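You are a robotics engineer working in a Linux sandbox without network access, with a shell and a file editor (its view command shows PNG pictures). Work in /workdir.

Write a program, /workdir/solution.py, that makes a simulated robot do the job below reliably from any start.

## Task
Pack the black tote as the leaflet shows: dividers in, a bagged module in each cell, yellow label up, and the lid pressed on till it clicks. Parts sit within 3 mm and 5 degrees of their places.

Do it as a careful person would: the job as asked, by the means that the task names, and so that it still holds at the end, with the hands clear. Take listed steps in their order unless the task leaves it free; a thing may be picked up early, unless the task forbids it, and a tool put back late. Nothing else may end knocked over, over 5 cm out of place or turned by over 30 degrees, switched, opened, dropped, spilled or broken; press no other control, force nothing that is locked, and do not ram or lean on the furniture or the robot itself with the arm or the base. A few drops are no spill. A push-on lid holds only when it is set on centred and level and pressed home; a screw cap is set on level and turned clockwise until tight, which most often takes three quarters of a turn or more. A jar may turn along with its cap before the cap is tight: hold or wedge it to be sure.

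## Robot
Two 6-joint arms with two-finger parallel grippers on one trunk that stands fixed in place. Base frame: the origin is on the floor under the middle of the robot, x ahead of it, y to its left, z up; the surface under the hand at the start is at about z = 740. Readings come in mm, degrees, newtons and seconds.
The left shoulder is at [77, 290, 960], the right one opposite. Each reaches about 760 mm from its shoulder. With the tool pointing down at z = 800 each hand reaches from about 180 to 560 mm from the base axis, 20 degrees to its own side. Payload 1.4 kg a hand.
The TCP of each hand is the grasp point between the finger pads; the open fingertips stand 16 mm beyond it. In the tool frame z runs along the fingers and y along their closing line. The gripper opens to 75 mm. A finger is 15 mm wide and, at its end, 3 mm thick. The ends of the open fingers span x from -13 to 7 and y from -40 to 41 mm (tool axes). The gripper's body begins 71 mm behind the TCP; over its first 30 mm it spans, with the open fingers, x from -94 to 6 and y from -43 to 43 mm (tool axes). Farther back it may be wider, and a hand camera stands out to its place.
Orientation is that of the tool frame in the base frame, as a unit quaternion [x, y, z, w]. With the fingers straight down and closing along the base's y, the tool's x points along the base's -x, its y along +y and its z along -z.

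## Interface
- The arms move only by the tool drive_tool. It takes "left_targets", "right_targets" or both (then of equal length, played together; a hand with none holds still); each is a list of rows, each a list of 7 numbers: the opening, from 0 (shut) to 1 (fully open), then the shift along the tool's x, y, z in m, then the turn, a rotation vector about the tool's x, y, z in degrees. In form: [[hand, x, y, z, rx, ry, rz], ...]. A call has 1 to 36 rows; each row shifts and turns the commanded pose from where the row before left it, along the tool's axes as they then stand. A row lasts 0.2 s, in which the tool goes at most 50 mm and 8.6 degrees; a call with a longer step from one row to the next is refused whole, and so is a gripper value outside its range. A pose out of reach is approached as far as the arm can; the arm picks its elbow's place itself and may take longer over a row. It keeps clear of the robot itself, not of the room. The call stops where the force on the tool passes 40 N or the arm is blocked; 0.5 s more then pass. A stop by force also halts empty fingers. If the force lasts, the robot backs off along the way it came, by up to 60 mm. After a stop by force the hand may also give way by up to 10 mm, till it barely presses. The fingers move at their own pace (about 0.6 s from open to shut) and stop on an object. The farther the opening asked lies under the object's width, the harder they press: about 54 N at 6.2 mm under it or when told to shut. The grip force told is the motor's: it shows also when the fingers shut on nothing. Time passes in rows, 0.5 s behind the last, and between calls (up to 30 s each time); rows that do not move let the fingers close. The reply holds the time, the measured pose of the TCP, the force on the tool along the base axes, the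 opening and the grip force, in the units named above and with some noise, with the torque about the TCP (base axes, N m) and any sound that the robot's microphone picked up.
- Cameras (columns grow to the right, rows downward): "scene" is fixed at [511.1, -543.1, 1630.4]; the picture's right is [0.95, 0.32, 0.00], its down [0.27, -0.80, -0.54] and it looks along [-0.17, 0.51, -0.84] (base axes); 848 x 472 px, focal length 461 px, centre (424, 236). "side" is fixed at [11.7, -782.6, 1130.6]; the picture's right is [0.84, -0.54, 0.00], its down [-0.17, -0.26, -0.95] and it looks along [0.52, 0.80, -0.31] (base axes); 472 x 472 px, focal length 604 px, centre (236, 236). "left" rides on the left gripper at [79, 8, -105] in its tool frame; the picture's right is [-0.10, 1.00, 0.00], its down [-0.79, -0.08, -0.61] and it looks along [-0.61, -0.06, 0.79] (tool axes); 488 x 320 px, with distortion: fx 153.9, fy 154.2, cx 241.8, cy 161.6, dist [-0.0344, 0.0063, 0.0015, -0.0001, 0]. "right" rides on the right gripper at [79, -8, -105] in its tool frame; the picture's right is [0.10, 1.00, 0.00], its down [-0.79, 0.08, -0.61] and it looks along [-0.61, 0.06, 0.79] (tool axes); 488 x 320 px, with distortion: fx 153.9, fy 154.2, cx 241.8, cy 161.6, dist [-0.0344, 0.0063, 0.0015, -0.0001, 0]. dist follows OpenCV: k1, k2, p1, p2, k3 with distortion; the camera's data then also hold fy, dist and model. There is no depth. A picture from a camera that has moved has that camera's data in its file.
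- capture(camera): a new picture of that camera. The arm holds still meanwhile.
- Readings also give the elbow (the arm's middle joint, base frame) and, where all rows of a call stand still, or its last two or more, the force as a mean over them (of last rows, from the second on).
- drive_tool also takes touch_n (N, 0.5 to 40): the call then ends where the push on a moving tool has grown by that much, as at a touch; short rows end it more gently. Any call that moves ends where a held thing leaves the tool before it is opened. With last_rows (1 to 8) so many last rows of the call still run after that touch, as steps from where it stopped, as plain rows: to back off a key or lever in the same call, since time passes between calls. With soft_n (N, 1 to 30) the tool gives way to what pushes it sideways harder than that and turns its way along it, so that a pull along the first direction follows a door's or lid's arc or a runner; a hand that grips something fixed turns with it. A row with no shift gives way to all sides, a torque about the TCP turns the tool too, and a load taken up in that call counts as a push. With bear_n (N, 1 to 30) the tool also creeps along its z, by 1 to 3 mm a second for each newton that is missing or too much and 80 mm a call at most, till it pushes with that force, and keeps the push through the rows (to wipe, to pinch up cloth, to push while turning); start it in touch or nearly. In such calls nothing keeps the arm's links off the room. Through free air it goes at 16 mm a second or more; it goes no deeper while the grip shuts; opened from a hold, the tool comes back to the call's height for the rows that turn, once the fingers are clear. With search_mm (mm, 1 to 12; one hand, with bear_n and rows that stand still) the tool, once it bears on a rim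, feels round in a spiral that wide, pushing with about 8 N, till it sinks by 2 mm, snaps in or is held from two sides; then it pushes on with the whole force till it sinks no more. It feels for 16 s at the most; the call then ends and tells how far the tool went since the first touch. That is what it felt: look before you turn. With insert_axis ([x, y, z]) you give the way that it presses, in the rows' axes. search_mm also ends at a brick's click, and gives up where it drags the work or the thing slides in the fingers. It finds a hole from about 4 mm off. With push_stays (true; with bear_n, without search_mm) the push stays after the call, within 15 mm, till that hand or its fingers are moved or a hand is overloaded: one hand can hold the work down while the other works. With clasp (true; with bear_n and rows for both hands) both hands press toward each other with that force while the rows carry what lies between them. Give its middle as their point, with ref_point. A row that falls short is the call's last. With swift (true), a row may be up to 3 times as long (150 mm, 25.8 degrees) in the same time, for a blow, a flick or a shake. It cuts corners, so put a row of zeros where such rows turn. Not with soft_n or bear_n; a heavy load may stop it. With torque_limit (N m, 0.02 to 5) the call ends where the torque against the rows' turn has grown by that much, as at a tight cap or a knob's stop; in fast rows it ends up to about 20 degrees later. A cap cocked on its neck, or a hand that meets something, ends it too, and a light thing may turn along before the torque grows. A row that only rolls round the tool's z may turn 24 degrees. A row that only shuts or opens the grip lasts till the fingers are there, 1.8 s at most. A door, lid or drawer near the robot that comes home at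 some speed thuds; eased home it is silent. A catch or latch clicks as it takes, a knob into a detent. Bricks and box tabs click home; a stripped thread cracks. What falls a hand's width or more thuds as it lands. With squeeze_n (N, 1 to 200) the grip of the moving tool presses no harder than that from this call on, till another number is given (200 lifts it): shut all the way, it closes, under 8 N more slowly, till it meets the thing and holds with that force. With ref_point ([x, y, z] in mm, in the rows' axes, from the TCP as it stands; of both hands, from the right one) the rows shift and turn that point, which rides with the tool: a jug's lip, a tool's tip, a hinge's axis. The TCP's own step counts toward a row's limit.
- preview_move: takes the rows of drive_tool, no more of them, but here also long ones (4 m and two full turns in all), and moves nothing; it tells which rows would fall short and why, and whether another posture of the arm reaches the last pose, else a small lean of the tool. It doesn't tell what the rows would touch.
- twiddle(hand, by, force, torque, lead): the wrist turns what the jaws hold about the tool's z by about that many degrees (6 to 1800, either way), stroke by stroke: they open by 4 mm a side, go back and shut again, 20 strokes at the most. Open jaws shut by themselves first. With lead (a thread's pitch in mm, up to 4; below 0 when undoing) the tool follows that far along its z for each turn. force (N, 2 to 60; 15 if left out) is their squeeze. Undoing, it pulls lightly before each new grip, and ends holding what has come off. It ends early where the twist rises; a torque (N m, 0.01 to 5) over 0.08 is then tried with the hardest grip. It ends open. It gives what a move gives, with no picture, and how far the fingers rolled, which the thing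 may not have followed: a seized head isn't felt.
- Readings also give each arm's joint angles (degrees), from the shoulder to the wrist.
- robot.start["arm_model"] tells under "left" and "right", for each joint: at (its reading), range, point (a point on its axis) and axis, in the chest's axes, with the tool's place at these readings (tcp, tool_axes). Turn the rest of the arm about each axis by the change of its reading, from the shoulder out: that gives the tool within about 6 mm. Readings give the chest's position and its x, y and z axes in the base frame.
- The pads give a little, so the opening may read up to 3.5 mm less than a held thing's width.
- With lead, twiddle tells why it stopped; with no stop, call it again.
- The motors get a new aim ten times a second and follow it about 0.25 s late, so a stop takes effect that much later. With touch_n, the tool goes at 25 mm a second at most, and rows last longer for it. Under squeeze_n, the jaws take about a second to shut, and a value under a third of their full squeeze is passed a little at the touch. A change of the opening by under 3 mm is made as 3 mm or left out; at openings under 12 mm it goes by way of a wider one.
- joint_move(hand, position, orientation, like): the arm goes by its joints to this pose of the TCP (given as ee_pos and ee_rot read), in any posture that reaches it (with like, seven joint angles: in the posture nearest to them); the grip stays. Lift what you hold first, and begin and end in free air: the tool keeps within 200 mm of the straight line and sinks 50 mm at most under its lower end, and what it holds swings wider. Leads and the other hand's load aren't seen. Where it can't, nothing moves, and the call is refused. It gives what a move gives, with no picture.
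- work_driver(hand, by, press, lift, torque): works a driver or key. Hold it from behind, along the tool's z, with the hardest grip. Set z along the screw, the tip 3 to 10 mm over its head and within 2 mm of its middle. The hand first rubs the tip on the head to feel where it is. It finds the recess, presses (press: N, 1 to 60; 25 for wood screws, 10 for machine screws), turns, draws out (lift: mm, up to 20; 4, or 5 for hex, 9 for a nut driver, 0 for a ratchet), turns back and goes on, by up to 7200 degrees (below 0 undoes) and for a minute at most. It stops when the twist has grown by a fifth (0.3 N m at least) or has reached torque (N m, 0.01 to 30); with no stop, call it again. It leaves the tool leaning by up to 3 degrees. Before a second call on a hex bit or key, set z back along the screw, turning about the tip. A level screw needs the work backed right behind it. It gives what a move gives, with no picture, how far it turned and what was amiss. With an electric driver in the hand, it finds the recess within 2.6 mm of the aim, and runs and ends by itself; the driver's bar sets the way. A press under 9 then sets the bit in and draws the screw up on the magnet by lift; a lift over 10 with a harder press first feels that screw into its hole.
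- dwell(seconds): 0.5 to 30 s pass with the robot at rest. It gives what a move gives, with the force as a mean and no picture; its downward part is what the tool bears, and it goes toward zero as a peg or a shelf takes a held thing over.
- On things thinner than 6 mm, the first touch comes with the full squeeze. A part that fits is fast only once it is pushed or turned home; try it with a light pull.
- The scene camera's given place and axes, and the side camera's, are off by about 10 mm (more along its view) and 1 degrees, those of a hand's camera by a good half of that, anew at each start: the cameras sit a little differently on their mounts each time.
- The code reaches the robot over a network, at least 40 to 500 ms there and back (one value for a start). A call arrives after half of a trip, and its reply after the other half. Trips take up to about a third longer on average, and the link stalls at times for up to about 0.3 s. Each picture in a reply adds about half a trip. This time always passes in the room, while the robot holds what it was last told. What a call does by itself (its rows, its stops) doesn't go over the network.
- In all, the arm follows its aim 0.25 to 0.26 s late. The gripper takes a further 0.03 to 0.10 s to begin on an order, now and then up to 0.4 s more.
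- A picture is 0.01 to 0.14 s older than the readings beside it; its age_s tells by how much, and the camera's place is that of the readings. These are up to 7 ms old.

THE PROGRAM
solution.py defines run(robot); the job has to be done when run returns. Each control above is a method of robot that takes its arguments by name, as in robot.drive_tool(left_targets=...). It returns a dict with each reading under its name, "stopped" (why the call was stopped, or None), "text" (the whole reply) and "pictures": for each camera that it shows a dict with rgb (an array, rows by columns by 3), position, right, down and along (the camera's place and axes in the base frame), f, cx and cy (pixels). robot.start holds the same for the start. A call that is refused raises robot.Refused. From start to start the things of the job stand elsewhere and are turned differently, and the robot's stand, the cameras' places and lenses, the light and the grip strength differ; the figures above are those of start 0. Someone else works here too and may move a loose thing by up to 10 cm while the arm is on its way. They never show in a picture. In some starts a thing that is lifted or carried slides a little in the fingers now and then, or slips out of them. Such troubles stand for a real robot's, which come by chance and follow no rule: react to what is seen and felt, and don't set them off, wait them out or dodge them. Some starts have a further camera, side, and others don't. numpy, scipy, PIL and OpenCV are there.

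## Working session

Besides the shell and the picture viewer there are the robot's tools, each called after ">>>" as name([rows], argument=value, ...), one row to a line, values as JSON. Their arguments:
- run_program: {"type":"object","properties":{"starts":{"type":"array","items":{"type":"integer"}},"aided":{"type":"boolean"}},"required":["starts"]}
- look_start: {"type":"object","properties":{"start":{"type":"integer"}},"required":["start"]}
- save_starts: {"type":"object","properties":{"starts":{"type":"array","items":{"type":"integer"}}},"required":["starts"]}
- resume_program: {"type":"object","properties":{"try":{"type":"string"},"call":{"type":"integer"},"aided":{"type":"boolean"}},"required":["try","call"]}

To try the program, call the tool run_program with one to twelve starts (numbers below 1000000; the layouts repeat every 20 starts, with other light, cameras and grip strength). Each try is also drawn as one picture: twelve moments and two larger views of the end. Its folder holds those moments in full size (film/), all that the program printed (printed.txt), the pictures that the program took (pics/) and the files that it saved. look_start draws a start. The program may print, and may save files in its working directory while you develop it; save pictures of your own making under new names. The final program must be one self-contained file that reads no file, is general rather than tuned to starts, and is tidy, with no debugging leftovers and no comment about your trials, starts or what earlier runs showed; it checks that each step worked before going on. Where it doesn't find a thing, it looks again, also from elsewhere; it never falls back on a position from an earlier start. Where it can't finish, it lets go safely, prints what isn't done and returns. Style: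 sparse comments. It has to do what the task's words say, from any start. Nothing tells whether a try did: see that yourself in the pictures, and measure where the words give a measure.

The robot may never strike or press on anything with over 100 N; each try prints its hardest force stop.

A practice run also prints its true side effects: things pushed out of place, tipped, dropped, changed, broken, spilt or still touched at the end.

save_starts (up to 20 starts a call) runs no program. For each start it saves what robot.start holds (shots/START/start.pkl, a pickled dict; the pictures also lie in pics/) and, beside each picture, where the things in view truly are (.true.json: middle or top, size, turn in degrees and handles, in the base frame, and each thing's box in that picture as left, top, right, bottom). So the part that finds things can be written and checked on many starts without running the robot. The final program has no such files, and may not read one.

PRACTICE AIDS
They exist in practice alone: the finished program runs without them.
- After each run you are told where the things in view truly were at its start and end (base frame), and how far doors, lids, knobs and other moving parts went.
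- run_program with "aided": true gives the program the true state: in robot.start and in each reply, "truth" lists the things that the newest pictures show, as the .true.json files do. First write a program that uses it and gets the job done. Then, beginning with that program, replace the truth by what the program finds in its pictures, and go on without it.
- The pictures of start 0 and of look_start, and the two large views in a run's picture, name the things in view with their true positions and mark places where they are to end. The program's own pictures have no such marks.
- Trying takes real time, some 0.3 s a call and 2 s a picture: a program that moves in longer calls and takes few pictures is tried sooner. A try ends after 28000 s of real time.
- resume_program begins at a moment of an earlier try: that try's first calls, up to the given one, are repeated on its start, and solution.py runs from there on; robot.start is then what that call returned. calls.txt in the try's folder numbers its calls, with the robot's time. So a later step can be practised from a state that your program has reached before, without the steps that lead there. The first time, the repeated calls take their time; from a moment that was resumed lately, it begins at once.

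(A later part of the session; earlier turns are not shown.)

```bash
cd /workdir; cat src/a_head.py src/b_kinematics.py src/c_shapes.py src/c_things.py
```

```text
"""Packs the transit tote: short divider, three long dividers, eight bagged modules, lid."""
import collections
import functools
import itertools
import re

import cv2
import numpy as np
from scipy.spatial import ConvexHull
from scipy.spatial.transform import Rotation

TABLE = 740.0
SIDE = {'left': 1, 'right': -1}


# ---------------------------------------------------------------- poses (4 x 4, mm and degrees)

def pose(p=(0, 0, 0), rot=(0, 0, 0)):
    T = np.eye(4)
    T[:3, :3] = rot if np.ndim(rot) == 2 else Rotation.from_rotvec(rot, degrees=True).as_matrix()
    T[:3, 3] = p
    return T


def shift(x=0.0, y=0.0, z=0.0):
    return pose((x, y, z))


def turn(x=0.0, y=0.0, z=0.0):
    return pose(rot=(x, y, z))


def inv(T):
    return pose(-T[:3, :3].T @ T[:3, 3], T[:3, :3].T)


def apply(T, points):
    return np.asarray(points, float) @ T[:3, :3].T + T[:3, 3]


def twist(T):
    """Shift and rotation vector of a pose, as six numbers."""
    return np.r_[T[:3, 3], Rotation.from_matrix(T[:3, :3]).as_rotvec(degrees=True)]


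def lever(T):
    """Turns a small twist of a frame into that of one fixed at T in it."""
    back, arm = T[:3, :3].T, np.radians(np.cross(np.eye(3), T[:3, 3]).T)
    return np.block([[back, back @ arm], [0 * back, back]])


def yaw_of(T):
    return np.degrees(np.arctan2(T[1, 0], T[0, 0]))


def unit(v):
    return v / np.maximum(np.linalg.norm(v, axis=-1, keepdims=True), 1e-9)


def raised(T, z):
    return shift(z=z - T[2, 3]) @ T


def cheapest(option):
    return option[0]


DOWN = turn(y=180)



def camera_pose(picture):
    axes = np.array([picture['right'], picture['down'], picture['along']]).T
    return pose(picture['position'], Rotation.from_matrix(axes).as_matrix())


# ---------------------------------------------------------------- arm geometry

LOW = np.array([-148.0, -88, 31, -88, 2, -118])  # the elbow is kept from going straight
HIGH = np.array([173.0, 118, 175, 88, 178, 118])
UPPER_ARM, FOREARM, BEND = 264.0, np.hypot(245, 60), np.degrees(np.arctan2(60, 245))


def forward(side, q):
    """The tool's pose at these joint angles, and its twist for one degree of each joint."""
    points = np.array([[60, 0, 960], [80, 0, 960], [80, 0, 1224], [325, 0, 1284], [325, 0, 1210], [325, 0, 1210.0]])
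    points[:, 1] = 300 * side
    axes = np.array([[0, 0, -side], [0, 1, 0], [0, 1, 0], [0, 1, 0], [side, 0, 0], [0, 0, side]], float)
    chain = np.eye(4)
    for j, angle in enumerate(q - np.array([0, 0, 90, 90, 90, 0])):
        step = shift(*points[j]) @ turn(*axes[j] * angle) @ shift(*-points[j])
        points[j], axes[j] = apply(chain, points[j]), chain[:3, :3] @ axes[j]
        chain = chain @ step
    T = chain @ shift(281, 300 * side, 1043.7) @ DOWN
    moves = np.radians(np.cross(axes, T[:3, 3] - points))
    return T, np.hstack([moves @ T[:3, :3], axes @ T[:3, :3]]).T


def inverse(side, T):
    """Joint angles for one or many poses. Beyond the arm's length the elbow's angle goes on falling."""
    x, y, z = T[..., :3, 0], T[..., :3, 1], T[..., :3, 2]
    wrist = T[..., :3, 3] - 44 * x - 166.3 * z - [60, 300 * side, 960]
    heading = np.arctan2(wrist[..., 1], wrist[..., 0])
    out = np.stack([np.cos(heading), np.sin(heading), 0 * heading], -1)
    tilt = np.arctan2((z * out).sum(-1), -z[..., 2])
    u = (wrist * out).sum(-1) - 20 - 74 * np.sin(tilt)
    w = wrist[..., 2] + 74 * np.cos(tilt)
    cosine = (u * u + w * w - UPPER_ARM ** 2 - FOREARM ** 2) / (2 * UPPER_ARM * FOREARM)
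    elbow = np.arccos(np.clip(cosine, -1, 1))
    shoulder = np.arctan2(u, w) - np.arctan2(FOREARM * np.sin(elbow), UPPER_ARM + FOREARM * np.cos(elbow))
    axis = out * np.cos(tilt)[..., None] + np.sin(tilt)[..., None] * [0, 0, 1]
    q = np.degrees(np.stack([-side * heading, shoulder, elbow - np.maximum(cosine - 1, 0), np.pi - tilt - shoulder - elbow,
                             side * np.arcsin(np.cross(out, z)[..., 2]),
                             side * np.arctan2(-(y * axis).sum(-1), -(x * axis).sum(-1))], -1))
    return q + [0, 0, BEND, -BEND, 90, 0]


def leeway_of(q):
    """Degrees left to the nearest joint limit."""
    return np.minimum(q - LOW, HIGH - q).min(-1)

# ---------------------------------------------------------------- shapes

class Solid:
    """A convex body of one colour. Its outline is fitted to pictures unless it is only in the way."""

    def __init__(self, points, colour, outline=True, opaque=True):
        hull = ConvexHull(points)
        self.colour, self.outline, self.opaque = colour, outline, opaque
        self.points = hull.points[hull.vertices]
        self.middle = self.points.mean(0)
        self.radius = np.linalg.norm(self.points - self.middle, axis=1).max()
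        self.planes, face = np.unique(hull.equations.round(5) + 0.0, axis=0, return_inverse=True)
        face = face.ravel()
        edges = [(*np.delete(corners, k), face[i], face[j])
                 for i, corners in enumerate(hull.simplices)
                 for k, j in enumerate(hull.neighbors[i]) if face[i] < face[j]]
        edges = np.array(edges)
        self.ends, self.faces = hull.points[edges[:, :2]], edges[:, 2:]

    def silhouette(self, eye):
        front = self.planes[:, :3] @ eye + self.planes[:, 3] > 0
        return self.ends[front[self.faces[:, 0]] != front[self.faces[:, 1]]]

    def facing(self, eye):
        """Whether a flat solid on a body's face is seen from outside, and not edge on."""
        axis = np.ptp(self.points, axis=0).argmin()
        return unit(eye - self.middle)[axis] * np.sign(self.middle[axis]) > 0.25

    def cone(self, eye):
        """A ray can meet it only if it gets this far toward its middle."""
        clear = np.sum((self.middle - eye) ** 2) - self.radius ** 2
        return np.sqrt(clear) if clear > 0 else -np.inf

    def depth(self, eye, rays):
        """How far along each ray it is entered; infinite where it is missed."""
        gap = self.planes[:, :3] @ eye + self.planes[:, 3]
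        rate = rays @ self.planes[:, :3].T
        t = -gap / np.where(np.abs(rate) < 1e-9, 1e-9, rate)
        near = np.where(rate < 0, t, -np.inf).max(1)
        far = np.where(rate >= 0, t, np.inf).min(1)
        return np.where((near < far) & (far > 0), np.maximum(near, 0), np.inf)

    def distance(self, points):
        return (points @ self.planes[:, :3].T + self.planes[:, 3]).max(-1)


def corners(xs, ys, zs):
    xs, ys, zs = [(-v, v) if np.isscalar(v) else v for v in (xs, ys, zs)]
    return np.array(list(itertools.product(xs, ys, zs)), float)


def box(xs, ys, zs, colour, **options):
    return Solid(corners(xs, ys, zs), colour, **options)


def rounded_box(x, y, zs, radius, colour, **options):
    angles = np.radians([0, 30, 60, 90])
    return Solid(np.vstack([corners(x - radius * (1 - np.cos(a)), y - radius * (1 - np.sin(a)), zs) for a in angles]), colour, **options)


class Thing:
    """Solids at a place in the room, or in the frame of a parent: a holder, the tote or a hand."""

    def __init__(self, name='', solids=(), parent=None, place=np.eye(4), leeway=(1, 1, 0, 0, 0, 0.6)):
        self.name, self.solids, self.parent, self.place = name, solids, parent, place
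        self.leeway = np.array(leeway, float)

    @property
    def T(self):
        return self.place if self.parent is None else self.parent.T @ self.place

    def nudge(self, step):
        self.place = self.place @ pose(step[:3], step[3:])


def moved(solids, T):
    return [Solid(apply(T, s.points), s.colour, s.outline, s.opaque) for s in solids]


def card(length):
    points = np.vstack([corners(length / 2, 1.5, (22, 52)), corners(length / 2 - 3.5, 1.5, (0,))])
    return [Solid(points, 'card'), box(length / 2, 1.5, (51.99, 52.05), 'card top')]


def bagged_module(radius=4.3):
    cut = 0.29 * radius
    insets = [*itertools.permutations((0, radius, radius)), *itertools.permutations((cut, cut, radius))]
    points = np.vstack([corners(39 - a, 10.5 - b, (c, 58 - c)) for a, b, c in set(insets)])
    labels = [box(21.9, 5.35, (57.99, 58.05), 'label')] + [box(22, (10.49 * s, 10.55 * s), (38.8, 51.4), 'label') for s in (1, -1)]
    return [Solid(points, 'bag')] + labels


@functools.lru_cache(64)
def finger_pair(gap):
    # z, thickness, back edge's x, inner face's y
    sections = [(16, 2.6, -3.2, 0), (4.6, 5.3, -13, -0.2), (-8.8, 7.4, -25.4, 0.5), (-42.8, 21.3, -57.5, 3), (-64, 27, -75, 3)]
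    solids = []
    for side in (1, -1):
        rings = [corners((back, 6.7), side * (gap / 2 + np.array([inner, thick])), (z,)) for z, thick, back, inner in sections]
        solids += [Solid(np.vstack(pair), 'finger', outline=k < 3) for k, pair in enumerate(zip(rings, rings[1:]))]
    return solids


# Origins lie in the middle of the underside, with x along the length.
FLOOR, CARD_TOP, RIB_TOP, RIM = TABLE + np.array([7, 59, 62, 71])
TOTE = ([rounded_box(92.3, 63.3, (18, 70.6), 3.8, 'black', opaque=False), box(42.4, (63.49, 63.55), (33, 49), 'label')]
        + [box((89.5 * s, 92.2 * s), 60.5, (3, 70.5), 'black', outline=False) for s in (1, -1)]
        + [box(89.5, (60.5 * s, 63.2 * s), (3, 70.5), 'black', outline=False) for s in (1, -1)]
        + [box(89.5, 60.5, (3, 6.5), 'black', outline=False)])
NEST = [box(108.2, 79, (0, 3), 'grey')]
LID = [box(96, 67, (0, 12), 'blue'), box(30, 6, (12, 37), 'blue', outline=False)]
CARD_HOLDER = [box(70, 74, (0, 6), 'grey')] + [box((36 * s, 50 * s), 62, (6, 22), 'grey', outline=False) for s in (1, -1)]
BAG_HOLDER = [box(101, 101, (0, 5), 'black')] + [box(95, (y - 14, y + 14), (5, 15), 'black', outline=False) for y in (-81, -27, 27, 81)]
MODULE = bagged_module()
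PALM = [box((-94, 9), 52, (-105, -62), 'finger'), box((-80, -8), 36, (-200, -100), 'finger')]
CAMERA = [box((62, 98), 26, (-125, -88), 'finger')]
SURROUNDINGS = [box(900, 900, (-100, 0), ''), box(500, (-700, -510), (0, 900), ''),
                Solid(np.vstack([corners((110, 400), 330, (0,)), corners((205, 400), 330, (265,))]), '')]
```

```bash
cd /workdir; cat src/d_vision.py src/e_belief.py
```

```text
# ---------------------------------------------------------------- pictures

NOISE = 60 * np.eye(3)


def ramp(x, low, high):
    return np.clip((x - low) / (high - low), 0, 1)


def white_balance(picture):
    """Gains that make the gripper's housing grey, from a picture in which it faces away from the green mat."""
    neutral = picture['rgb'][-35:, 225:262].mean((0, 1)) + 4
    return np.float32(neutral[1] / neutral)


def colour_maps(rgb, gains):
    """How much each pixel looks like each material, from 0 to 1."""
    smooth = (cv2.GaussianBlur(rgb, (0, 0), 0.6) + 4) * gains
    r, g, b = np.moveaxis(smooth, 2, 0)
    red, blue = np.log(r / g), np.log(b / g)
    mat = ramp(-red, 0.25, 0.55) * ramp(-blue, -0.25, -0.12)
    light = smooth.mean(2) / (np.median(g[mat > 0.9]) if (mat > 0.9).sum() > 500 else 90.0)
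    yellow = ramp(-blue, 0.55, 0.8) * ramp(red, -0.2, -0.05) * ramp(-red, -0.5, -0.35) * ramp(light, 0.5, 0.8)
    pink = ramp(red, 0.12, 0.3) * ramp(red + blue, 0.0, 0.2) * ramp(-red, -1.1, -0.85)
    card = ramp(red - blue, 0.08, 0.28) * ramp(-blue, 0.03, 0.14) * ramp(-red - blue, -0.15, -0.03) * (1 - yellow)
    plain = ramp(-np.abs(red), -0.34, -0.1) * ramp(-np.abs(blue), -0.32, -0.14) * (1 - card)
    by_label = cv2.dilate(yellow, np.ones((7, 7)))
    return {
        'black': plain * ramp(-light, -1.6, -1.2),
        'grey': plain * ramp(light, 0.85, 1.15),
        'finger': ramp(-np.abs(red + 0.06), -0.45, -0.2) * ramp(-np.abs(blue), -0.3, -0.12) * ramp(-light, -1.7, -0.8) * (1 - card),
        'blue': ramp(blue, 0.17, 0.4) * ramp(-red, 0.0, 0.15),
        'card': card * (1 - by_label),
        'bag': np.minimum(1, pink + yellow + card * by_label),
        'card top': card * (1 - by_label) * ramp(np.log(light), -0.9, 0.5),
        'label': ramp(red, -0.1, 0.05) * ramp(-blue, -0.05, 0.5),
    }


class View:
    """The newest picture of a hand's camera; it holds till that arm moves."""

    def __init__(self, picture, camera):
        self.camera = camera
        self.focal = np.array([picture['f'], picture.get('fy', picture['f'])], float)
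        self.centre = np.array([picture['cx'], picture['cy']], float)
        self.dist = np.array(picture.get('dist', np.zeros(5)), float)
        self.rgb = picture['rgb'].astype(np.float32)
        self.size = np.array(self.rgb.shape[1::-1])
        self.maps = colour_maps(self.rgb, camera.parent.gains)
        self.hidden = {}

    @property
    def T(self):
        return self.camera.T

    def pixels(self, local):
        xy = local[..., :2] / np.maximum(local[..., 2:], 1e-3)
        x, y = xy[..., 0], xy[..., 1]
        k1, k2, p1, p2, k3 = self.dist
        r2 = np.minimum(x * x + y * y, 6.0)
        radial = 1 + r2 * (k1 + r2 * (k2 + r2 * k3))
        bent = np.stack([x * radial + 2 * p1 * np.clip(x * y, -3, 3) + p2 * r2 * (1 + 2 * x * x / (x * x + y * y + 1e-9)),
                         y * radial + 2 * p2 * np.clip(x * y, -3, 3) + p1 * r2 * (1 + 2 * y * y / (x * x + y * y + 1e-9))], -1)
        return bent * self.focal + self.centre - 0.5

    def slopes(self, local):
        return np.stack([self.pixels(local + 0.01 * axis) - self.pixels(local) for axis in np.eye(3)], -1) * 100

    def project(self, points):
        return self.pixels(apply(inv(self.T), points))

    def rays(self, uv):
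        local = np.ones(uv.shape[:-1] + (3,))
        local[..., :2] = (uv - self.centre) / self.focal
        for _ in range(4):
            local[..., :2] += (uv - self.pixels(local)) / self.focal
        return unit(local) @ self.T[:3, :3].T

    def on_plane(self, uv, z):
        rays, eye = self.rays(np.asarray(uv, float)), self.T[:3, 3]
        return eye + rays * ((z - eye[2]) / np.minimum(rays[..., 2:], -1e-3))

    def sample(self, image, uv, outside=0.0):
        flat = uv.reshape(-1, 2).astype(np.float32)
        rows = -(-len(flat) // 1000) + 1
        grid = np.resize(flat if len(flat) else np.zeros((1, 2), np.float32), (rows, 1000, 2))
        values = cv2.remap(image, grid, None, cv2.INTER_LINEAR, borderValue=(outside,) * 3)
        return values.reshape(rows * 1000, -1)[:len(flat)].reshape(uv.shape[:-1] + image.shape[2:])

    def covered(self, uv, thing=None):
        return self.sample(self.hidden[thing is not None and thing.parent is self.camera.parent], uv, 1.0) > 0.05

    def hide(self, solids, T, margin, in_hand=False):
        """Leaves out what these solids cover: for things in the room and, if asked, for those in the hand."""
        mask = np.zeros(self.rgb.shape[:2], np.uint8)
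        for solid in solids:
            local = apply(inv(self.T) @ T, solid.ends)
            local = np.linspace(local[:, 0], local[:, 1], 6).reshape(-1, 3)
            uv = self.pixels(local[local[:, 2] > 5]).clip(-3000, 3000)
            if len(uv) > 2:
                cv2.fillConvexPoly(mask, cv2.convexHull(uv.round().astype(np.int32)), 1)
        disc = cv2.getStructuringElement(cv2.MORPH_ELLIPSE, (2 * margin + 1,) * 2)
        for key in {False, in_hand}:
            self.hidden[key] = np.maximum(self.hidden[key], cv2.dilate(mask, disc))

    def cast(self, uv, things):
        """The colour and the distance of what the model shows at these pixels."""
        rays, colours = self.rays(uv), np.full(len(uv), '', object)
        nearest = np.full(len(uv), np.inf)
        for thing in things:
            back = inv(thing.T)
            eye, local = apply(back, self.T[:3, 3]), rays @ back[:3, :3].T
            for solid in thing.solids:
                near = np.flatnonzero(local @ (solid.middle - eye) > solid.cone(eye))
                if solid.opaque and len(near):
                    depth = solid.depth(eye, local[near])
                    colours[near[depth < nearest[near]]] = solid.colour
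                    nearest[near] = np.minimum(nearest[near], depth)
        return colours, nearest


def outline(view, thing, things, spacing=3.0):
    """Points on the thing's visible outline, with outward normals in the picture."""
    eye, to_camera = apply(inv(thing.T), view.T[:3, 3]), inv(view.T) @ thing.T
    points, normals, colours = [np.zeros((0, 3))], [np.zeros((0, 2))], []
    for solid in thing.solids:
        if not solid.outline or solid.colour == 'label' and not solid.facing(eye):
            continue
        for a, b in solid.silhouette(eye):
            line = np.linspace(a, b, 24)
            local = apply(to_camera, line)
            uv = view.pixels(local)
            seen = (local[:, 2] > 10) & (np.abs(uv - view.size / 2) < view.size / 2 + 30).all(1)
            run = np.r_[0, np.cumsum(np.linalg.norm(np.diff(uv, axis=0), axis=1) * (seen[1:] & seen[:-1]))]
            if run[-1] < spacing:
                continue
            count = int(run[-1] / spacing)
            share = np.interp((np.arange(count) + 0.5) * run[-1] / count, run, np.linspace(0, 1, 24))
            p = a + share[:, None] * (b - a)
            uv = view.pixels(apply(to_camera, p))
            along = unit(view.pixels(apply(to_camera, p + unit(b - a) * 0.1)) - uv)
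            normal = along[:, ::-1] * [1, -1]
            inward = view.pixels(apply(to_camera, p + unit(solid.middle - p) * 0.1)) - uv
            points.append(p)
            normals.append(normal * -np.sign((normal * inward).sum(1, keepdims=True)))
            colours += [solid.colour] * count
    points, normals, colours = np.vstack(points), np.vstack(normals), np.array(colours, object)
    local = apply(to_camera, points)
    uv = view.pixels(local)
    keep = ~view.covered(uv + 3 * normals, thing) & ~view.covered(uv - 2 * normals, thing)
    points, normals, colours, uv = points[keep], normals[keep], colours[keep], uv[keep]
    distance = np.linalg.norm(local[keep], axis=1)
    _, inner = view.cast(uv - 0.3 * normals, things)
    beside, outer = view.cast(uv + 1.5 * normals, things)
    beyond, _ = view.cast(uv + 3.5 * normals, things)
    alike = np.array([a.startswith(own) or b.startswith(own) for a, b, own in zip(beside, beyond, colours)], bool)
    keep = (inner > distance - 6) & (outer > distance - 4) & ~alike
    return points[keep], normals[keep], colours[keep]


def find_edges(view, thing, uv, normals, colours, reach):
    """Where along each normal the colour ends (pixels), and how clearly."""
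    steps = np.arange(-reach - 3, reach + 3.1, 0.5)
    along = normals[:, ::-1] * [1, -1]
    grid = (uv[:, None, None] + steps[None, :, None, None] * normals[:, None, None]
            + np.array([-1.0, 0.0, 1.0])[None, None, :, None] * along[:, None, None])
    member = np.zeros(grid.shape[:2])
    for colour in set(colours):
        member[colours == colour] = view.sample(view.maps[colour], grid[colours == colour]).mean(2)
    n = len(steps) - 12
    inner = sum(member[:, k:k + n] for k in (2, 3, 4)) / 3
    outer = sum(member[:, k:k + n] for k in (8, 9, 10)) / 3
    blocked = view.covered(grid[:, :, 1], thing)
    score = (inner - outer) * ~(blocked[:, 2:2 + n] | blocked[:, 10:10 + n])
    best = np.argmax(score * (1 - 0.4 * (steps[6:-6] / reach) ** 2), 1)
    rows = np.arange(len(uv))
    window = view.sample(view.rgb, grid).mean(2)[rows[:, None], best[:, None] + np.arange(13)]
    inside, outside = window[:, 1:3].mean(1), window[:, 10:12].mean(1)
    # the mix of channels that tells the two sides apart best, however each is shaded
    noise = NOISE + 0.06 * (inside[:, :, None] * inside[:, None] + outside[:, :, None] * outside[:, None])
    axis = np.linalg.solve(noise, (outside - inside)[..., None])[..., 0]
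    rise = np.maximum(np.diff((window * axis[:, None]).sum(2), axis=1), 0)
    rise = np.maximum(rise - 0.35 * rise.max(1, keepdims=True), 0) + 1e-9
    fine = rise @ (np.arange(12) - 5.5) / rise.sum(1) / 2
    return steps[6 + best] + fine, ramp(score[rows, best], 0.2, 0.5)


def contrast(view, uv, normals, colours):
    """For each point of many guessed outlines, how much more of its colour lies inside than outside."""
    score = np.zeros(uv.shape[:-1], np.float32)
    for colour in set(colours):
        own = colours == colour
        for across, sign in ((-1, 1), (-0.5, 1), (0.5, -1), (1, -1)):
            score[:, own] += sign / 2 * view.sample(view.maps[colour], uv[:, own] + across * normals[own])
    return score


def best_shift(views, thing, things, shifts, spread):
    """The shift, along the room's axes, that best lays the thing's outline on the ends of its colours."""
    score, count = np.zeros(len(shifts)), 0
    for view in views:
        points, normals, colours = outline(view, thing, things, 4.0)
        points = apply(thing.T, points)
        normals = normals * np.maximum(1.5, spread * view.focal[0] / np.linalg.norm(points - view.T[:3, 3], axis=1))[:, None]
        score, count = score + contrast(view, view.project(points + shifts[:, None]), normals, colours).sum(1), count + len(points)
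    best = np.argmax(score - 1e-3 * np.linalg.norm(shifts, axis=1))
    return score[best] / (count + 5), shifts[best]


def patches(view, colour, z, radius, known, count):
    """Places at height z with a patch of this colour and size that no known thing accounts for."""
    cell = radius / 8
    grid = np.stack(np.meshgrid(np.arange(120, 760, cell), np.arange(-640, 640, cell), [z], indexing='ij'), -1)[:, :, 0]
    uv = view.project(grid)
    value = view.sample(view.maps[colour], uv) * ~view.covered(uv)
    lit = value > 0.2
    value[lit] *= view.cast(uv[lit], known)[0] == ''
    score = cv2.GaussianBlur(value, (0, 0), 5) - cv2.GaussianBlur(value, (0, 0), 12)
    peaks = np.argwhere((score == cv2.dilate(score, np.ones((11, 11)))) & (score > 0.05))
    return [grid[i, j] for i, j in sorted(peaks, key=lambda peak: -score[tuple(peak)])[:count]]


def overlap(view, thing, things, colour):
    """The share of the thing's visible area of this colour that the picture bears out, and that area (pixels)."""
    uv = view.project(apply(thing.T, np.vstack([solid.points for solid in thing.solids])))
    low, high = np.clip(uv.min(0), 0, view.size), np.clip(uv.max(0), 0, view.size)
    step = max(1.0, np.sqrt(np.prod(high - low) / 4000))
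    uv = np.mgrid[low[0]:high[0]:step, low[1]:high[1]:step].reshape(2, -1).T
    uv = uv[~view.covered(uv, thing)]
    colours, depth = view.cast(uv, [thing])
    uv, depth = uv[colours == colour], depth[colours == colour]
    uv = uv[view.cast(uv, things)[1] > depth - 0.01]
    return view.sample(view.maps[colour], uv).sum() / max(len(uv), 1), len(uv) * step ** 2


# ---------------------------------------------------------------- estimation

class Belief:
    """One covariance over all that is estimated: six numbers for each member, along its own axes."""

    def __init__(self):
        self.members, self.cov = [], np.zeros((0, 0))

    def columns(self, *members):
        return np.concatenate([6 * self.members.index(member) + np.arange(6) for member in members])

    def add(self, member, sigma):
        if member not in self.members:
            self.members.append(member)
            self.cov = np.pad(self.cov, (0, 6))
        self.fade(member, 0.0, sigma)

    def drop(self, member):
        own = self.columns(member)
        self.cov = np.delete(np.delete(self.cov, own, 0), own, 1)
        self.members.remove(member)

    def fade(self, member, kept, sigma):
        own = self.columns(member)
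        self.cov[own] *= kept
        self.cov[:, own] *= kept
        self.cov[own, own] += np.square(sigma)

    def save(self):
        return list(self.members), [member.place for member in self.members], self.cov.copy()

    def restore(self, saved):
        self.members, self.cov = list(saved[0]), saved[2].copy()
        for member, place in zip(*saved[:2]):
            member.place = place

    def spread(self, thing):
        """The thing's twist along its own axes for each estimated number."""
        rates = np.zeros((6, len(self.cov)))
        if isinstance(thing, Arm):
            from_shoulder = lever(inv(thing.shoulder.place) @ thing.T)
            rates[:, self.columns(thing.sag, thing.offsets, thing.shoulder)] = np.hstack([np.eye(6), thing.jacobian, from_shoulder])
        elif thing is not None:
            rates = lever(thing.place) @ self.spread(thing.parent)
            if thing in self.members:
                rates[:, self.columns(thing)] = np.eye(6)
        return rates

    def motion(self, view, thing, points):
        """Where a thing's points lie before a camera, and how they move with each estimated number."""
        to_camera = inv(view.T) @ thing.T
        local = apply(to_camera, points)
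        rates = lever(inv(to_camera)) @ self.spread(thing) - self.spread(view.camera)
        return local, rates[:3] + np.radians(np.cross(local[:, None], np.eye(3))) @ rates[3:]

    def misses(self, view, thing, points, normals, target):
        """Pixels from an outline to the edges, and their rates for each estimated number."""
        to_camera = inv(view.T) @ thing.T
        local = apply(to_camera, points)
        slope = (normals[:, None] @ view.slopes(local))[:, 0]
        rates = lever(inv(to_camera)) @ self.spread(thing) - self.spread(view.camera)
        return ((target - view.pixels(local)) * normals).sum(1), np.hstack([slope, np.radians(np.cross(local, slope))]) @ rates

    def align(self, view, things, step=3.5):
        """Where the picture is too unsure for the edge fit, tries out the three ways in which it is most so."""
        outlines = [outline(view, thing, things, 5.0) for thing in things]
        moves = [self.motion(view, thing, marks[0]) for thing, marks in zip(things, outlines)]
        local, rates, _, normals, colours = map(np.concatenate, (*zip(*moves), *zip(*outlines)))
        if len(local) < 20:
            return
        values, vectors = np.linalg.eigh(self.cov)
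        root = vectors * np.sqrt(np.maximum(values, 0))
        _, pixels, ways = np.linalg.svd((view.slopes(local) @ rates).reshape(-1, len(root)) @ root, full_matrices=False)
        pixels, ways = pixels[:3] / np.sqrt(len(local)), root @ ways[:3].T
        if pixels[0] < step:
            return
        counts = np.minimum(3.2 * pixels / step, [15, 10, 5]).astype(int)
        guesses = corners(*[np.arange(-n, n + 1) * max(step / size, 3.2 / (n + 1)) for n, size in zip(counts, pixels)])
        score = []
        for some in np.array_split(guesses, len(guesses) // 500 + 1):
            uv = view.pixels(local + np.moveaxis(rates @ ways @ some.T, 2, 0))
            score.extend((contrast(view, uv, 5 * normals, colours) * ~view.covered(uv)).mean(1) - 0.004 * (some ** 2).sum(1))
        trust = (counts > 0) / (1 + (0.7 * step / pixels) ** 2)
        log('align', pixels, guesses[np.argmax(score)], max(score), len(local))  # dev
        self.nudge(ways @ (trust * guesses[np.argmax(score)]))
        self.cov = self.cov - ways * trust @ ways.T

    def nudge(self, step):
        for member, own in zip(self.members, step.reshape(-1, 6)):
            member.nudge(own)

    def fit(self, pairs, things):
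        """Corrects all members till, for each pair of a view and a thing, the outline lies on the picture's edges.

        Gives for each thing, and for each view of the room, how many points of outline were met and how many are in view.
        """
        saved, one = self.save(), np.eye(len(self.cov))
        step, normal, reaches, tally = np.zeros(len(one)), 0 * one, {}, {}
        for _ in range(7):
            marks = {}
            for pair in pairs:
                view, thing = pair
                points, normals, colours = outline(view, thing, things)
                if len(points) < 4:
                    tally.pop(pair, None)
                    continue
                uv = view.project(apply(thing.T, points))
                if pair in reaches:
                    reaches[pair] = max(2, int(0.65 * reaches[pair]))
                else:
                    rates = self.misses(view, thing, points, normals, uv)[1]
                    reaches[pair] = int(np.clip(3 + 2.5 * np.sqrt((rates @ self.cov * rates).sum(1).mean()), 3, 22))
                # the models are true to some tenths of a millimetre, which shows close to the camera
                blur = np.hypot(0.45, 0.25 * view.focal[0] / np.linalg.norm(apply(thing.T, points) - view.T[:3, 3], axis=1))
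                offset, weight = find_edges(view, thing, uv, normals, colours, max(reaches[pair], int(3 * blur.mean())))
                marks[pair] = points, normals, uv + offset[:, None] * normals, weight, blur, (colours != 'card top') | (weight > 0.3)
            for tightness in (0.5, 0.25, 0.15):
                normal, pull = 0 * one, np.zeros(len(one))
                for pair, (points, normals, target, weight, blur, counted) in marks.items():
                    miss, rates = self.misses(*pair, points, normals, target)
                    scale = np.maximum(blur, tightness * reaches[pair])
                    trust = weight / (1 + (miss / scale) ** 2) ** 2 / (4 * scale * blur) / (1 + weight.sum() / 80)
                    normal += rates.T @ (rates * trust[:, None])
                    pull += rates.T @ (trust * miss)
                    tally[pair] = int(((weight > 0.3) & (np.abs(miss) < 2.4 * blur)).sum()), int(counted.sum())
                step = self.cov @ np.linalg.solve(one + normal @ self.cov, pull + normal @ step)
                self.restore(saved)
                self.nudge(step)
            pairs = list(marks)
            if all(reaches[pair] == 2 for pair in pairs):
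                break
        self.cov = np.linalg.solve(one + self.cov @ normal, self.cov)
        self.cov = (self.cov + self.cov.T) / 2
        found = collections.defaultdict(lambda: np.zeros(2, int))
        for (view, thing), counts in tally.items():
            found[thing] += counts
            if not isinstance(thing.parent, Arm):
                found[view] += counts
        return found


def share(found):
    return found[0] / max(found[1], 12)
```

```bash
cd /workdir; cat dev/rec.py dev/m_try.py dev/lib.py dev/show.py dev/mods.py dev/replay.py; ls runs | tail -30; df -h . | tail -1
```

```text
class Recorder:
    def __init__(self, robot):
        self.robot, self.start, self.Refused = robot, robot.start, robot.Refused
        self.log, self.base = [('start', robot.start)], 0

    def __getattr__(self, name):
        def call(**kw):
            reply = getattr(self.robot, name)(**kw)
            self.log.append(((name, kw), reply))
            if name != 'capture':
                extra = [l for l in reply['text'].split('\n') if not l.startswith(('t:', 'left_', 'right_', 'chest', 'stops so far')) and 'joints allow' not in l]
                if extra: log('   TEXT', len(self.log) - 1, ' | '.join(extra)[:300])
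            return reply
        return call

    def save(self):
        import pickle
        pickle.dump(self.log, open('log.pkl', 'wb'))
        pickle.dump(TRACE, open('trace.pkl', 'wb'))
        open('log.txt', 'w').write('\n'.join(LINES) + '\n')


LINES, TRACE = [], []


def log(*a):
    f = lambda x: '[' + ' '.join('%.1f' % v for v in x) + ']' if isinstance(x, np.ndarray) else '%.2f' % x if isinstance(x, (float, np.floating)) else '(' + ','.join(f(v) for v in x) + ')' if isinstance(x, tuple) else str(x)
    LINES.append('p%d ' % (len(TRACE) - 1) + ' '.join(f(x) for x in a))


def trace(job, found, again=False):
    sc = job.scene
    if again: del TRACE[-len(job.views):]
    for k, view in enumerate(job.views):
        arm = view.camera.parent
        TRACE.append(dict(call=len(job.robot.log) - len(job.views) + k, hand=arm.hand,
                          arms={a.hand: (a.camera.place, a.offsets.place, a.sag.place, a.shoulder.place, a.slack.copy()) for a in sc.arms},
                          things=[(sc.all.index(t), t.T, getattr(t.parent, 'hand', None), tuple(map(int, found[t]))) for t in sc.known]))


SNAPS = {}


def registry(sc):
    return sc.all + [x for a in sc.arms for x in (a, a.shoulder, a.offsets, a.sag, a.camera)] + [None]


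def snapshot(job):
    import pickle
    sc = job.scene; R = registry(sc)
    reply = job.robot.dwell(seconds=0.5)
    for a in sc.arms: a.note(reply)
    n = job.robot.base + len(job.robot.log) - 1
    SNAPS[n] = dict(things={i: (x.place, R.index(x.parent) if hasattr(x, 'parent') else None, getattr(x, 'leeway', None)) for i, x in enumerate(R) if hasattr(x, 'place')},
                    members=[R.index(m) for m in sc.belief.members], cov=sc.belief.cov.copy(), watcher=R.index(job.watcher), t=reply['t'],
                    arms=[(a.opening, R.index(a.held), a.slack.copy(), a.aimed, a.width) for a in sc.arms], seen={i: x.last_seen for i, x in enumerate(R) if hasattr(x, 'last_seen')})
    log('SNAP', n, reply['t'])
    pickle.dump(SNAPS, open('snaps.pkl', 'wb'))


def resumed(robot, run):
    """A Packer in the state that an earlier try had at this moment."""
    import pickle
    now = robot.start
    n, S = min(pickle.load(open(f'/workdir/runs/{run}/snaps.pkl', 'rb')).items(), key=lambda kv: abs(kv[1]['t'] - now['t']))
    robot.start = pickle.load(open(f'/workdir/runs/{run}/log.pkl', 'rb'))[0][1]
    robot.log = [('start', robot.start), (('dwell', {}), now)]; robot.base = n - 1
    job = Packer(robot); sc = job.scene; R = registry(sc)
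    for a in sc.arms: a.note(now)
    for i, (place, parent, leeway) in S['things'].items():
        R[i].place = place
        if parent is not None: R[i].parent, R[i].leeway = R[parent], leeway
    sc.belief.members, sc.belief.cov, job.watcher = [R[i] for i in S['members']], S['cov'], R[S['watcher']]
    for a, (o, h, s, aimed, *w) in zip(sc.arms, S['arms']): a.opening, a.held, a.slack, a.solved, a.aimed, a.width = o, R[h], s, None, aimed, (w or [0])[0]
    for i, x in S.get('seen', {}).items(): R[i].last_seen = x
    return job


def run(robot):
    robot = Recorder(robot)
    job = resumed(robot, open('/workdir/tmp/from').read().strip()) if robot.start['t'] > 1 else Packer(robot)
    try:
        job.pack()
    except Exception as e:
        import traceback
        print(repr(e)[:200]); log(traceback.format_exc()[-900:])
        robot.dwell(seconds=1); job.look(*job.arms); robot.capture(camera='scene')
    robot.save()
import sys, pickle, glob
sys.path.insert(0, '/workdir/dev')
import numpy as np
np.set_printoptions(precision=2, suppress=True, linewidth=200)
for _f in sorted(glob.glob('/workdir/src/*.py')):
    exec(compile(open(_f).read(), _f, 'exec'))
from view import pics, sheet, gam
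from truth import truth, start
def cam_pose(p): 
    R = np.array([p['right'], p['down'], p['along']]).T; u, _, v = np.linalg.svd(R)
    return pose(p['position'], u @ v)
def read_pose(r, h): return pose(r[h + '_ee_pos'], Rotation.from_quat(r[h + '_ee_rot']).as_matrix())
def draw(view, things, S=3, allthings=None, crop=None, g=0.6, wire=False):
    im = cv2.resize(gam(view.rgb.clip(0, 255), g), None, fx=S, fy=S, interpolation=cv2.INTER_CUBIC)
    px = lambda uv: tuple(int(round(((x + .5) * S - .5) * 8)) for x in uv)
    cs, _ = cv2.findContours(cv2.resize((view.hidden[False] > 0).astype(np.uint8), None, fx=S, fy=S, interpolation=cv2.INTER_NEAREST), cv2.RETR_LIST, cv2.CHAIN_APPROX_SIMPLE)
    cv2.drawContours(im, cs, -1, (255, 128, 0), 1)
    for t in things:
        if wire:
            for s in t.solids:
                for a, b in s.ends:
                    L = apply(inv(view.T) @ t.T, np.linspace(a, b, 12))
                    L = L[L[:, 2] > 5]
                    uv = view.pixels(L).clip(-2000, 2000)
                    for u, v in zip(uv, uv[1:]): cv2.line(im, px(u), px(v), (255, 0, 255), 1, cv2.LINE_AA, 3)
        else:
            P, N, C = outline(view, t, allthings or things)
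            U = view.project(apply(t.T, P)); o, w = find_edges(view, t, U, N, C, 2)
            for uv, ok in zip(U, (w > 0.3) & (abs(o) < 1.2)): cv2.circle(im, px(uv), 3 * S, (0, 255, 255) if ok else (255, 0, 0), -1, cv2.LINE_AA, 3)
    if crop: im = im[crop[1] * S:crop[3] * S, crop[0] * S:crop[2] * S]
    return im

def log(*a): print(*[round(x, 2) if isinstance(x, float) else x for x in a])
class Fake:
    def __init__(s, run):
        s.L = pickle.load(open(f'/workdir/runs/{run}/log.pkl', 'rb')); s.start = s.L[0][1]; s.old = int(run[:3]) < 18
    def capture(s, camera): return s.now
    def shots(s, sc):
        for t, r in s.L[1:]:
            if 'left_ee_pos' in r:
                for a in sc.arms: a.note(r)
            elif r.get('pictures'):
                s.now = r; yield [a for a in sc.arms if a.hand in r['pictures']][0]

def find_run(key): return key if glob.glob(f'/workdir/runs/{key}') else sorted(glob.glob(f'/workdir/runs/{key}*'))[0].split('/')[-1]
def set_arm(x, s):
    x.camera.place, x.offsets.place, x.sag.place = s[:3]
    x.shoulder.place, x.slack = s[3:] if len(s) > 3 else (x.nominal, np.zeros(6))
    x.solved = None
def restore(F, t):
    """scene, arm, view and things of a traced look"""
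    sc = Scene(F); arm = [x for x in sc.arms if x.hand == t['hand']][0]
    last = [r for n, r in F.L[:t['call']] if 'left_ee_pos' in r][-1]
    for x in sc.arms:
        x.note(last); set_arm(x, t['arms'][x.hand])
    F.now = F.L[t['call']][1]
    if F.old: arm.read = camera_pose(F.now['pictures'][arm.hand]) @ inv(arm.mount)
    for k, T, c, f in t['things']:
        th = sc.all[k]; a = [x for x in sc.arms if x.hand == c]
        if a: sc.put(th, a[0], inv(a[0].T) @ T, np.ones(6)); a[0].held = th
        else: sc.put(th, None, T, th.leeway)
    return sc, arm, arm.picture()
"""show.py run out.png idx [idx...] [-w] [-s S] [-c x0,y0,x1,y1] [-n cols] [-r]: overlays of traced looks"""
import sys; sys.path.insert(0, '/workdir/dev')
from lib import *
import argparse
ap = argparse.ArgumentParser(); ap.add_argument('run'); ap.add_argument('out'); ap.add_argument('idx', type=int, nargs='+')
ap.add_argument('-w', action='store_true'); ap.add_argument('-r', action='store_true'); ap.add_argument('-s', type=int, default=2); ap.add_argument('-c'); ap.add_argument('-n', type=int, default=2)
a = ap.parse_args()
run = find_run(a.run)
F = Fake(run); TR = pickle.load(open(f'/workdir/runs/{run}/trace.pkl', 'rb'))
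ims = []
for i in a.idx:
    sc, arm, v = restore(F, TR[i]); things = sc.known
    crop = a.c and [int(x) for x in a.c.split(',')]
    ims.append(draw(v, [] if a.r else things + [arm.fingers], a.s, crop=crop, wire=a.w))
sheet(ims, a.n, a.out, a.idx)
"""mods.py runs: history of the true places of things in the tote, in the tote's frame"""
import sys; sys.path.insert(0,'/workdir/dev')
from lib import *
for key in sys.argv[1:]:
    run=key.split('/')[-1]; F=Fake(run); tote=None; H={}
    for n,(c,r) in enumerate(F.L):
        tr=r.get('truth',[])
        for x in tr:
            if 'black tote' in x['name']: tote=np.array(x['centre'])
        for x in tr:
            if 'module' in x['name'] and tote is not None:
                d=np.array(x['centre'])-tote
                if abs(d[0])<60 and abs(d[1])<90 and d[2]<0.5:
                    k=(int(np.floor(d[0]/31)),int(np.sign(d[1]))); e=(d[0]-(k[0]+.5)*31, d[1]-43.5*k[1], x['yaw']%180-90)
                    h=H.setdefault(k,[])
                    if not h or np.abs(np.subtract(e,h[-1][1])).max()>1.6: h.append((n,e))
    print(run,' | '.join('%d,%d:'%k+' '.join('%s%+.1f,%+.1f%s'%('@%d '%n if len(h)>1 else '',e[0],e[1],' %+d°'%e[2] if abs(e[2])>1 else '') for n,e in h) for k,h in H.items()))
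"""Replays the looks of a run through the present src (estimation only)."""
import os; os.environ['OMP_NUM_THREADS'] = os.environ['OPENBLAS_NUM_THREADS'] = '1'
import sys; sys.path.insert(0, '/workdir/dev')
import lib
from lib import *
lib.log = lambda *a: None
NAMES = lambda k: {1: ('black tote', 37), 2: ('lid', 18.5), 4: ('short divider', 26)}.get(k, ('long divider', 26) if 4 < k < 8 else ('bagged module', 29) if k > 8 else None)
def terr(k, T, tr):
    n, h = NAMES(k); c = apply(T, [0, 0, h]); cand = [x for x in tr if n in x['name'] and 'holder' not in x['name']]
    if not cand: return np.full(3, np.nan)
    x = min(cand, key=lambda x: np.linalg.norm(x['centre'] - c)); d = c - x['centre']
    return d if np.linalg.norm(d) < 16 else np.full(3, np.nan)
def replay(key, setup=None, upto=9999):
    run = find_run(key); F = Fake(run); TR = pickle.load(open(f'/workdir/runs/{run}/trace.pkl', 'rb'))
    by = {t['call']: (i, t) for i, t in enumerate(TR)}
    sc = Scene(F); views = []; seen = {}; fresh = None
    if setup: setup(sc)
    for n, (c, r) in enumerate(F.L):
        if n == 0: continue
        if 'left_ee_pos' in r:
            for a in sc.arms:
                if a.hand + '_targets' in c[1] or c[0] == 'dwell': a.note(r)
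            continue
        if c[0] != 'capture' or c[1]['camera'] not in SIDE: continue
        arm = [a for a in sc.arms if a.hand == c[1]['camera']][0]; F.now = r
        if int(run[:3]) < 18: arm.read = camera_pose(r['pictures'][arm.hand]) @ inv(arm.mount)
        if n not in by:
            if not sc.known:
                seen.setdefault(arm.hand, []).append(arm.picture())
                if len(seen[arm.hand]) > 1: arm.find_fingers(seen[arm.hand])
            continue
        i, t = by[n]
        if i > upto: return
        if not views:
            arm.picture()
            for k, T, hand, f in t['things']:
                th = sc.all[k]; a = [x for x in sc.arms if x.hand == hand]
                if a and th.parent is not a[0]:
                    old = Arm.__new__(Arm); old.__dict__.update(a[0].__dict__); old.offsets, old.sag, old.shoulder, old.camera = Offsets(), Thing(), Thing(), Thing(); set_arm(old, t['arms'][hand])
                    sc.lodge(th, a[0], inv(old.T) @ T, (2, 0.1, 2, 0.3, 2, 0.3)); a[0].held = th
                elif not a and isinstance(th.parent, Arm):
                    th.parent.held = None; tote = [x[1] for x in t['things'] if x[0] == 1][0]
                    p = inv(tote) @ T
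                    seat = shift(0 if k < 8 else 43.5 * np.sign(p[0, 3]), 31 * round(p[1, 3] / 31) if k < 8 else 31 * np.floor(p[1, 3] / 31) + 15.5, 7 if k > 2 else 62) @ turn(z=90 * round(yaw_of(p) / 90))
                    sc.lodge(th, sc.tote, seat, th.play); fresh = th
                elif th not in sc.known:
                    if th.parent is None:
                        if th is sc.nest and T[1, 0] < 0: T = T @ turn(z=180)
                        sc.put(th, None, T, [5, 5, 0, 0, 0, 1.5])
                    else: sc.belief.add(th, 0.7 * th.leeway)
        views.append(arm.picture())
        if n + 1 in by and F.L[n + 1][0][1]['camera'] != arm.hand: continue
        found = sc.read(views)
        if fresh: found = sc.landed(views, fresh); fresh = None
        if i + 1 < len(TR):
            for k, T, hand, f in TR[i + 1]['things']:
                if sc.all[k] in sc.colours and sc.all[k] not in sc.known: sc.search(views[0], sc.all[k])
        yield i, sc, views, found, r.get('truth', []) + F.L[n - len(views) + 1][1].get('truth', [])
        views = []
if __name__ == '__main__':
    for key in sys.argv[1:]:
        R = []
        for i, sc, views, found, tr in replay(key):
            for a in sc.arms:
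                if a.held and found[sc.tote][1] > 50:
                    k = sc.all.index(a.held); e, et = terr(k, a.held.T, tr), terr(1, sc.tote.T, tr)
                    R.append([k, *(e - et)]); print(i, a.held.name[:6], 'rel', (e - et).round(1), 'tote', et.round(1), *found[a.held], *found[sc.tote])
        R = np.array(R)
        for nm, m in (('cards', (R[:, 0] > 3) & (R[:, 0] < 8)), ('modules', R[:, 0] > 8)): print(nm, np.nanmean(R[m, 1:], 0), np.nanstd(R[m, 1:], 0))
        for k, th in enumerate(sc.all):
            if k > 3 and th.parent is sc.tote: print(th.name, th.place[:3, 3], terr(k, th.T, tr) - terr(1, sc.tote.T, tr))
013_start11
013_start17
014_start11
015_start21
015_start31
016_start104
016_start125
016_start146
016_start168
016_start189
016_start210
016_start232
016_start254
016_start279
016_start41
016_start62
016_start83
017_start104
017_start17
017_start26
017_start34
018_start17
018_start26
018_start28
018_start29
019_start0
020_start168
020_start17
020_start28
020_start41
/dev/vda        252G  5.3G   76G   7% /
```

```bash
cd /workdir; grep -n "TEXT" runs/020_start41/log.txt | cut -c1-330 | head -20; grep -h "other arm" runs/*/log.txt | cut -c1-250 | sort | uniq -c | sort -rn | head -20; grep -c "other arm" runs/*/log.txt
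```

```text
169:p62    TEXT 296 right hand out of reach, approached as far as the arm can: row 2 (row 2: the arm would meet the other arm; short by 3.0 mm and 0.0 degrees)
279:p100    TEXT 435 right hand out of reach, approached as far as the arm can: row 1 (row 1: the arm would meet the other arm; short by 3.0 mm and 0.0 degrees)
288:p104    TEXT 446 right hand out of reach, approached as far as the arm can: row 1 (row 1: the arm would meet the other arm; short by 3.0 mm and 0.0 degrees)
298:p108    TEXT 458 right hand out of reach, approached as far as the arm can: row 1 (row 1: the arm would meet the other arm; short by 3.0 mm and 0.0 degrees)
308:p112    TEXT 470 right hand out of reach, approached as far as the arm can: row 1 (row 1: the arm would meet the other arm; short by 3.0 mm and 0.0 degrees)
320:p116    TEXT 485 right hand out of reach, approached as far as the arm can: row 2 (row 2: the arm would meet the other arm; short by 3.0 mm and 0.0 degrees)
361:p132    TEXT 539 right hand out of reach, approached as far as the arm can: row 1 (row 1: the arm would meet the other arm; short by 3.0 mm and 0.0 degrees)
369:p136    TEXT 549 right hand out of reach, approached as far as the arm can: row 2 (row 2: the arm would meet the other arm; short by 3.0 mm and 0.0 degrees)
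377:p140    TEXT 559 right hand out of reach, approached as far as the arm can: row 2 (row 2: the arm would meet the other arm; short by 3.0 mm and 0.0 degrees)
387:p144    TEXT 571 right hand out of reach, approached as far as the arm can: row 1 (row 1: the arm would meet the other arm; short by 3.0 mm and 0.0 degrees)
400:p148    TEXT 587 right hand out of reach, approached as far as the arm can: row 1 (row 1: the arm would meet the other arm; short by 3.0 mm and 0.0 degrees)
410:p152    TEXT 599 right hand out of reach, approached as far as the arm can: row 2 (row 2: the arm would meet the other arm; short by 3.0 mm and 0.0 degrees)
421:p156    TEXT 612 right hand out of reach, approached as far as the arm can: row 1 (row 1: the arm would meet the other arm; short by 3.0 mm and 0.0 degrees)
431:p160    TEXT 624 right hand out of reach, approached as far as the arm can: row 2 (row 2: the arm would meet the other arm; short by 3.0 mm and 0.0 degrees)
444:p164    TEXT 640 right hand out of reach, approached as far as the arm can: row 2 (row 2: the arm would meet the other arm; short by 3.0 mm and 0.0 degrees)
452:p168    TEXT 650 right hand out of reach, approached as far as the arm can: row 1 (row 1: the arm would meet the other arm; short by 3.0 mm and 0.0 degrees)
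461:p172    TEXT 661 right hand out of reach, approached as far as the arm can: row 2 (row 2: the arm would meet the other arm; short by 3.0 mm and 0.0 degrees)
      1 p83    TEXT 341 left hand out of reach, approached as far as the arm can: row 3 (row 3: the arm would meet the other arm; short by 25.0 mm and 0.0 degrees)
      1 p83    TEXT 333 left hand out of reach, approached as far as the arm can: row 1 (row 1: the arm would meet the other arm; short by 5.0 mm and 0.0 degrees)
      1 p62    TEXT 296 right hand out of reach, approached as far as the arm can: row 2 (row 2: the arm would meet the other arm; short by 3.0 mm and 0.0 degrees)
      1 p175    TEXT 790 right hand out of reach, approached as far as the arm can: row 1 (row 1: the arm would meet the other arm; short by 4.0 mm and 0.0 degrees)
      1 p173    TEXT 785 right hand out of reach, approached as far as the arm can: row 1 (row 1: the arm would meet the other arm; short by 4.0 mm and 0.0 degrees)
      1 p173    TEXT 784 right hand out of reach, approached as far as the arm can: row 1 (row 1: the arm would meet the other arm; short by 4.0 mm and 0.0 degrees)
      1 p173    TEXT 783 right hand out of reach, approached as far as the arm can: row 1 (row 1: the arm would meet the other arm; short by 4.0 mm and 0.0 degrees)
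      1 p173    TEXT 782 right hand out of reach, approached as far as the arm can: row 1 (row 1: the arm would meet the other arm; short by 3.0 mm and 0.0 degrees)
      1 p173    TEXT 781 right hand out of reach, approached as far as the arm can: row 1 (row 1: the arm would meet the other arm; short by 4.0 mm and 0.0 degrees)
      1 p172    TEXT 661 right hand out of reach, approached as far as the arm can: row 2 (row 2: the arm would meet the other arm; short by 3.0 mm and 0.0 degrees)
      1 p171    TEXT 777 right hand out of reach, approached as far as the arm can: row 1 (row 1: the arm would meet the other arm; short by 4.0 mm and 0.0 degrees)
      1 p171    TEXT 776 right hand out of reach, approached as far as the arm can: row 1 (row 1: the arm would meet the other arm; short by 4.0 mm and 0.0 degrees)
      1 p171    TEXT 775 right hand out of reach, approached as far as the arm can: row 1 (row 1: the arm would meet the other arm; short by 4.0 mm and 0.0 degrees)
      1 p171    TEXT 774 right hand out of reach, approached as far as the arm can: row 1 (row 1: the arm would meet the other arm; short by 4.0 mm and 0.0 degrees)
      1 p171    TEXT 773 right hand out of reach, approached as far as the arm can: row 1 (row 1: the arm would meet the other arm; short by 4.0 mm and 0.0 degrees)
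      1 p171    TEXT 772 right hand out of reach, approached as far as the arm can: row 1 (row 1: the arm would meet the other arm; short by 3.0 mm and 0.0 degrees)
      1 p169    TEXT 768 right hand out of reach, approached as far as the arm can: row 1 (row 1: the arm would meet the other arm; short by 4.0 mm and 0.0 degrees)
      1 p169    TEXT 767 right hand out of reach, approached as far as the arm can: row 1 (row 1: the arm would meet the other arm; short by 3.0 mm and 0.0 degrees)
      1 p169    TEXT 766 right hand out of reach, approached as far as the arm can: row 1 (row 1: the arm would meet the other arm; short by 4.0 mm and 0.0 degrees)
      1 p169    TEXT 765 right hand out of reach, approached as far as the arm can: row 1 (row 1: the arm would meet the other arm; short by 4.0 mm and 0.0 degrees)
runs/007_start7/log.txt:0
runs/008_start7/log.txt:0
runs/009_start7/log.txt:0
runs/010_start7/log.txt:0
runs/011_start0/log.txt:0
runs/011_start11/log.txt:0
runs/011_start16/log.txt:1
runs/011_start3/log.txt:1
runs/012_start0/log.txt:0
runs/013_start0/log.txt:0
runs/013_start1/log.txt:0
runs/013_start11/log.txt:0
runs/013_start17/log.txt:0
runs/014_start11/log.txt:0
runs/015_start21/log.txt:0
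runs/015_start31/log.txt:0
runs/016_start104/log.txt:0
runs/016_start125/log.txt:0
runs/016_start146/log.txt:0
runs/016_start168/log.txt:0
runs/016_start189/log.txt:0
runs/016_start210/log.txt:0
runs/016_start232/log.txt:0
runs/016_start254/log.txt:0
runs/016_start279/log.txt:0
runs/016_start41/log.txt:0
runs/016_start62/log.txt:0
runs/016_start83/log.txt:0
runs/017_start104/log.txt:0
runs/017_start17/log.txt:0
runs/017_start26/log.txt:0
runs/017_start34/log.txt:0
runs/018_start17/log.txt:0
runs/018_start26/log.txt:0
runs/018_start28/log.txt:0
runs/018_start29/log.txt:31
runs/019_start0/log.txt:0
runs/020_start168/log.txt:0
runs/020_start17/log.txt:0
runs/020_start28/log.txt:0
runs/020_start41/log.txt:17
```

```bash
cd /workdir; cat runs/020_start28/printed.txt | tail; tail -30 runs/020_start28/log.txt | cut -c1-250; ls runs/020_start28 runs/020_start28/film
```

```text
the module slipped out; trying again
Trouble('the module is lost')
p89 held (29,32) (189,222) off [-1.6 1.4 4.6 0.4 0.2 0.0]
p89   cen [1.6 -1.4 2.4 -0.4 -0.2 -0.0]
p89   cen [1.6 -1.4 2.4 -0.4 -0.2 -0.0]
p89   cen [0.4 -0.0 0.0 0.1 -0.1 -0.0]
p91 held (28,36) (193,224) off [-0.8 -0.2 7.2 -0.0 0.0 -0.1]
p91   cen [0.8 0.2 0.0 0.0 -0.0 0.1]
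p91 release True 755.00 [-0.8 -0.2 7.2 -0.0 0.0 -0.1] [2.0 1.3 -0.3] 0.98
p91 opened 24.00 [-0.6 -0.4 7.7 -0.0 -0.2 0.0]
p93 PLACED module (88,94) [-0.5 -0.3 0.1 -0.0 -0.0 -0.4]
p93 SNAP 440 652.60
p93 plan module 1.21 (right,[0.0 0.0 62.9],[0.0 -35.0 0.0])
p94 at part (93,97) [464.9 -196.1 745.0]
p95 at part (84,88) [464.9 -196.1 745.0]
p95 gripped 20.20 34.90 [0.9 0.2 2.5] [0.3 1.8 1.2 -0.4 0.1 0.1]
p95    TEXT 451 stopped in row 6 (right hand): the held thing left the tool; the commanded pose is now the measured one
p95 SETBACK the module slipped out
p95 Traceback (most recent call last):
  File "solution.py", line 1636, in run
    job.pack()
    ~~~~~~~~^^
  File "solution.py", line 1537, in pack
    self.recover()
    ~~~~~~~~~~~~^^
  File "solution.py", line 1272, in recover
    self.locate(thing)
    ~~~~~~~~~~~^^^^^^^
  File "solution.py", line 1247, in locate
    raise Trouble(f'the {part.name} is lost')
<run_path>.Trouble: the module is lost

runs/020_start28:
calls.txt
film
film.png
log.pkl
log.txt
pics
printed.txt
snaps.pkl
solution.py
trace.pkl

runs/020_start28/film:
00_0s.png
01_22s.png
02_70s.png
03_100s.png
04_139s.png
05_172s.png
06_231s.png
07_291s.png
08_362s.png
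09_451s.png
10_587s.png
11_676s.png
```

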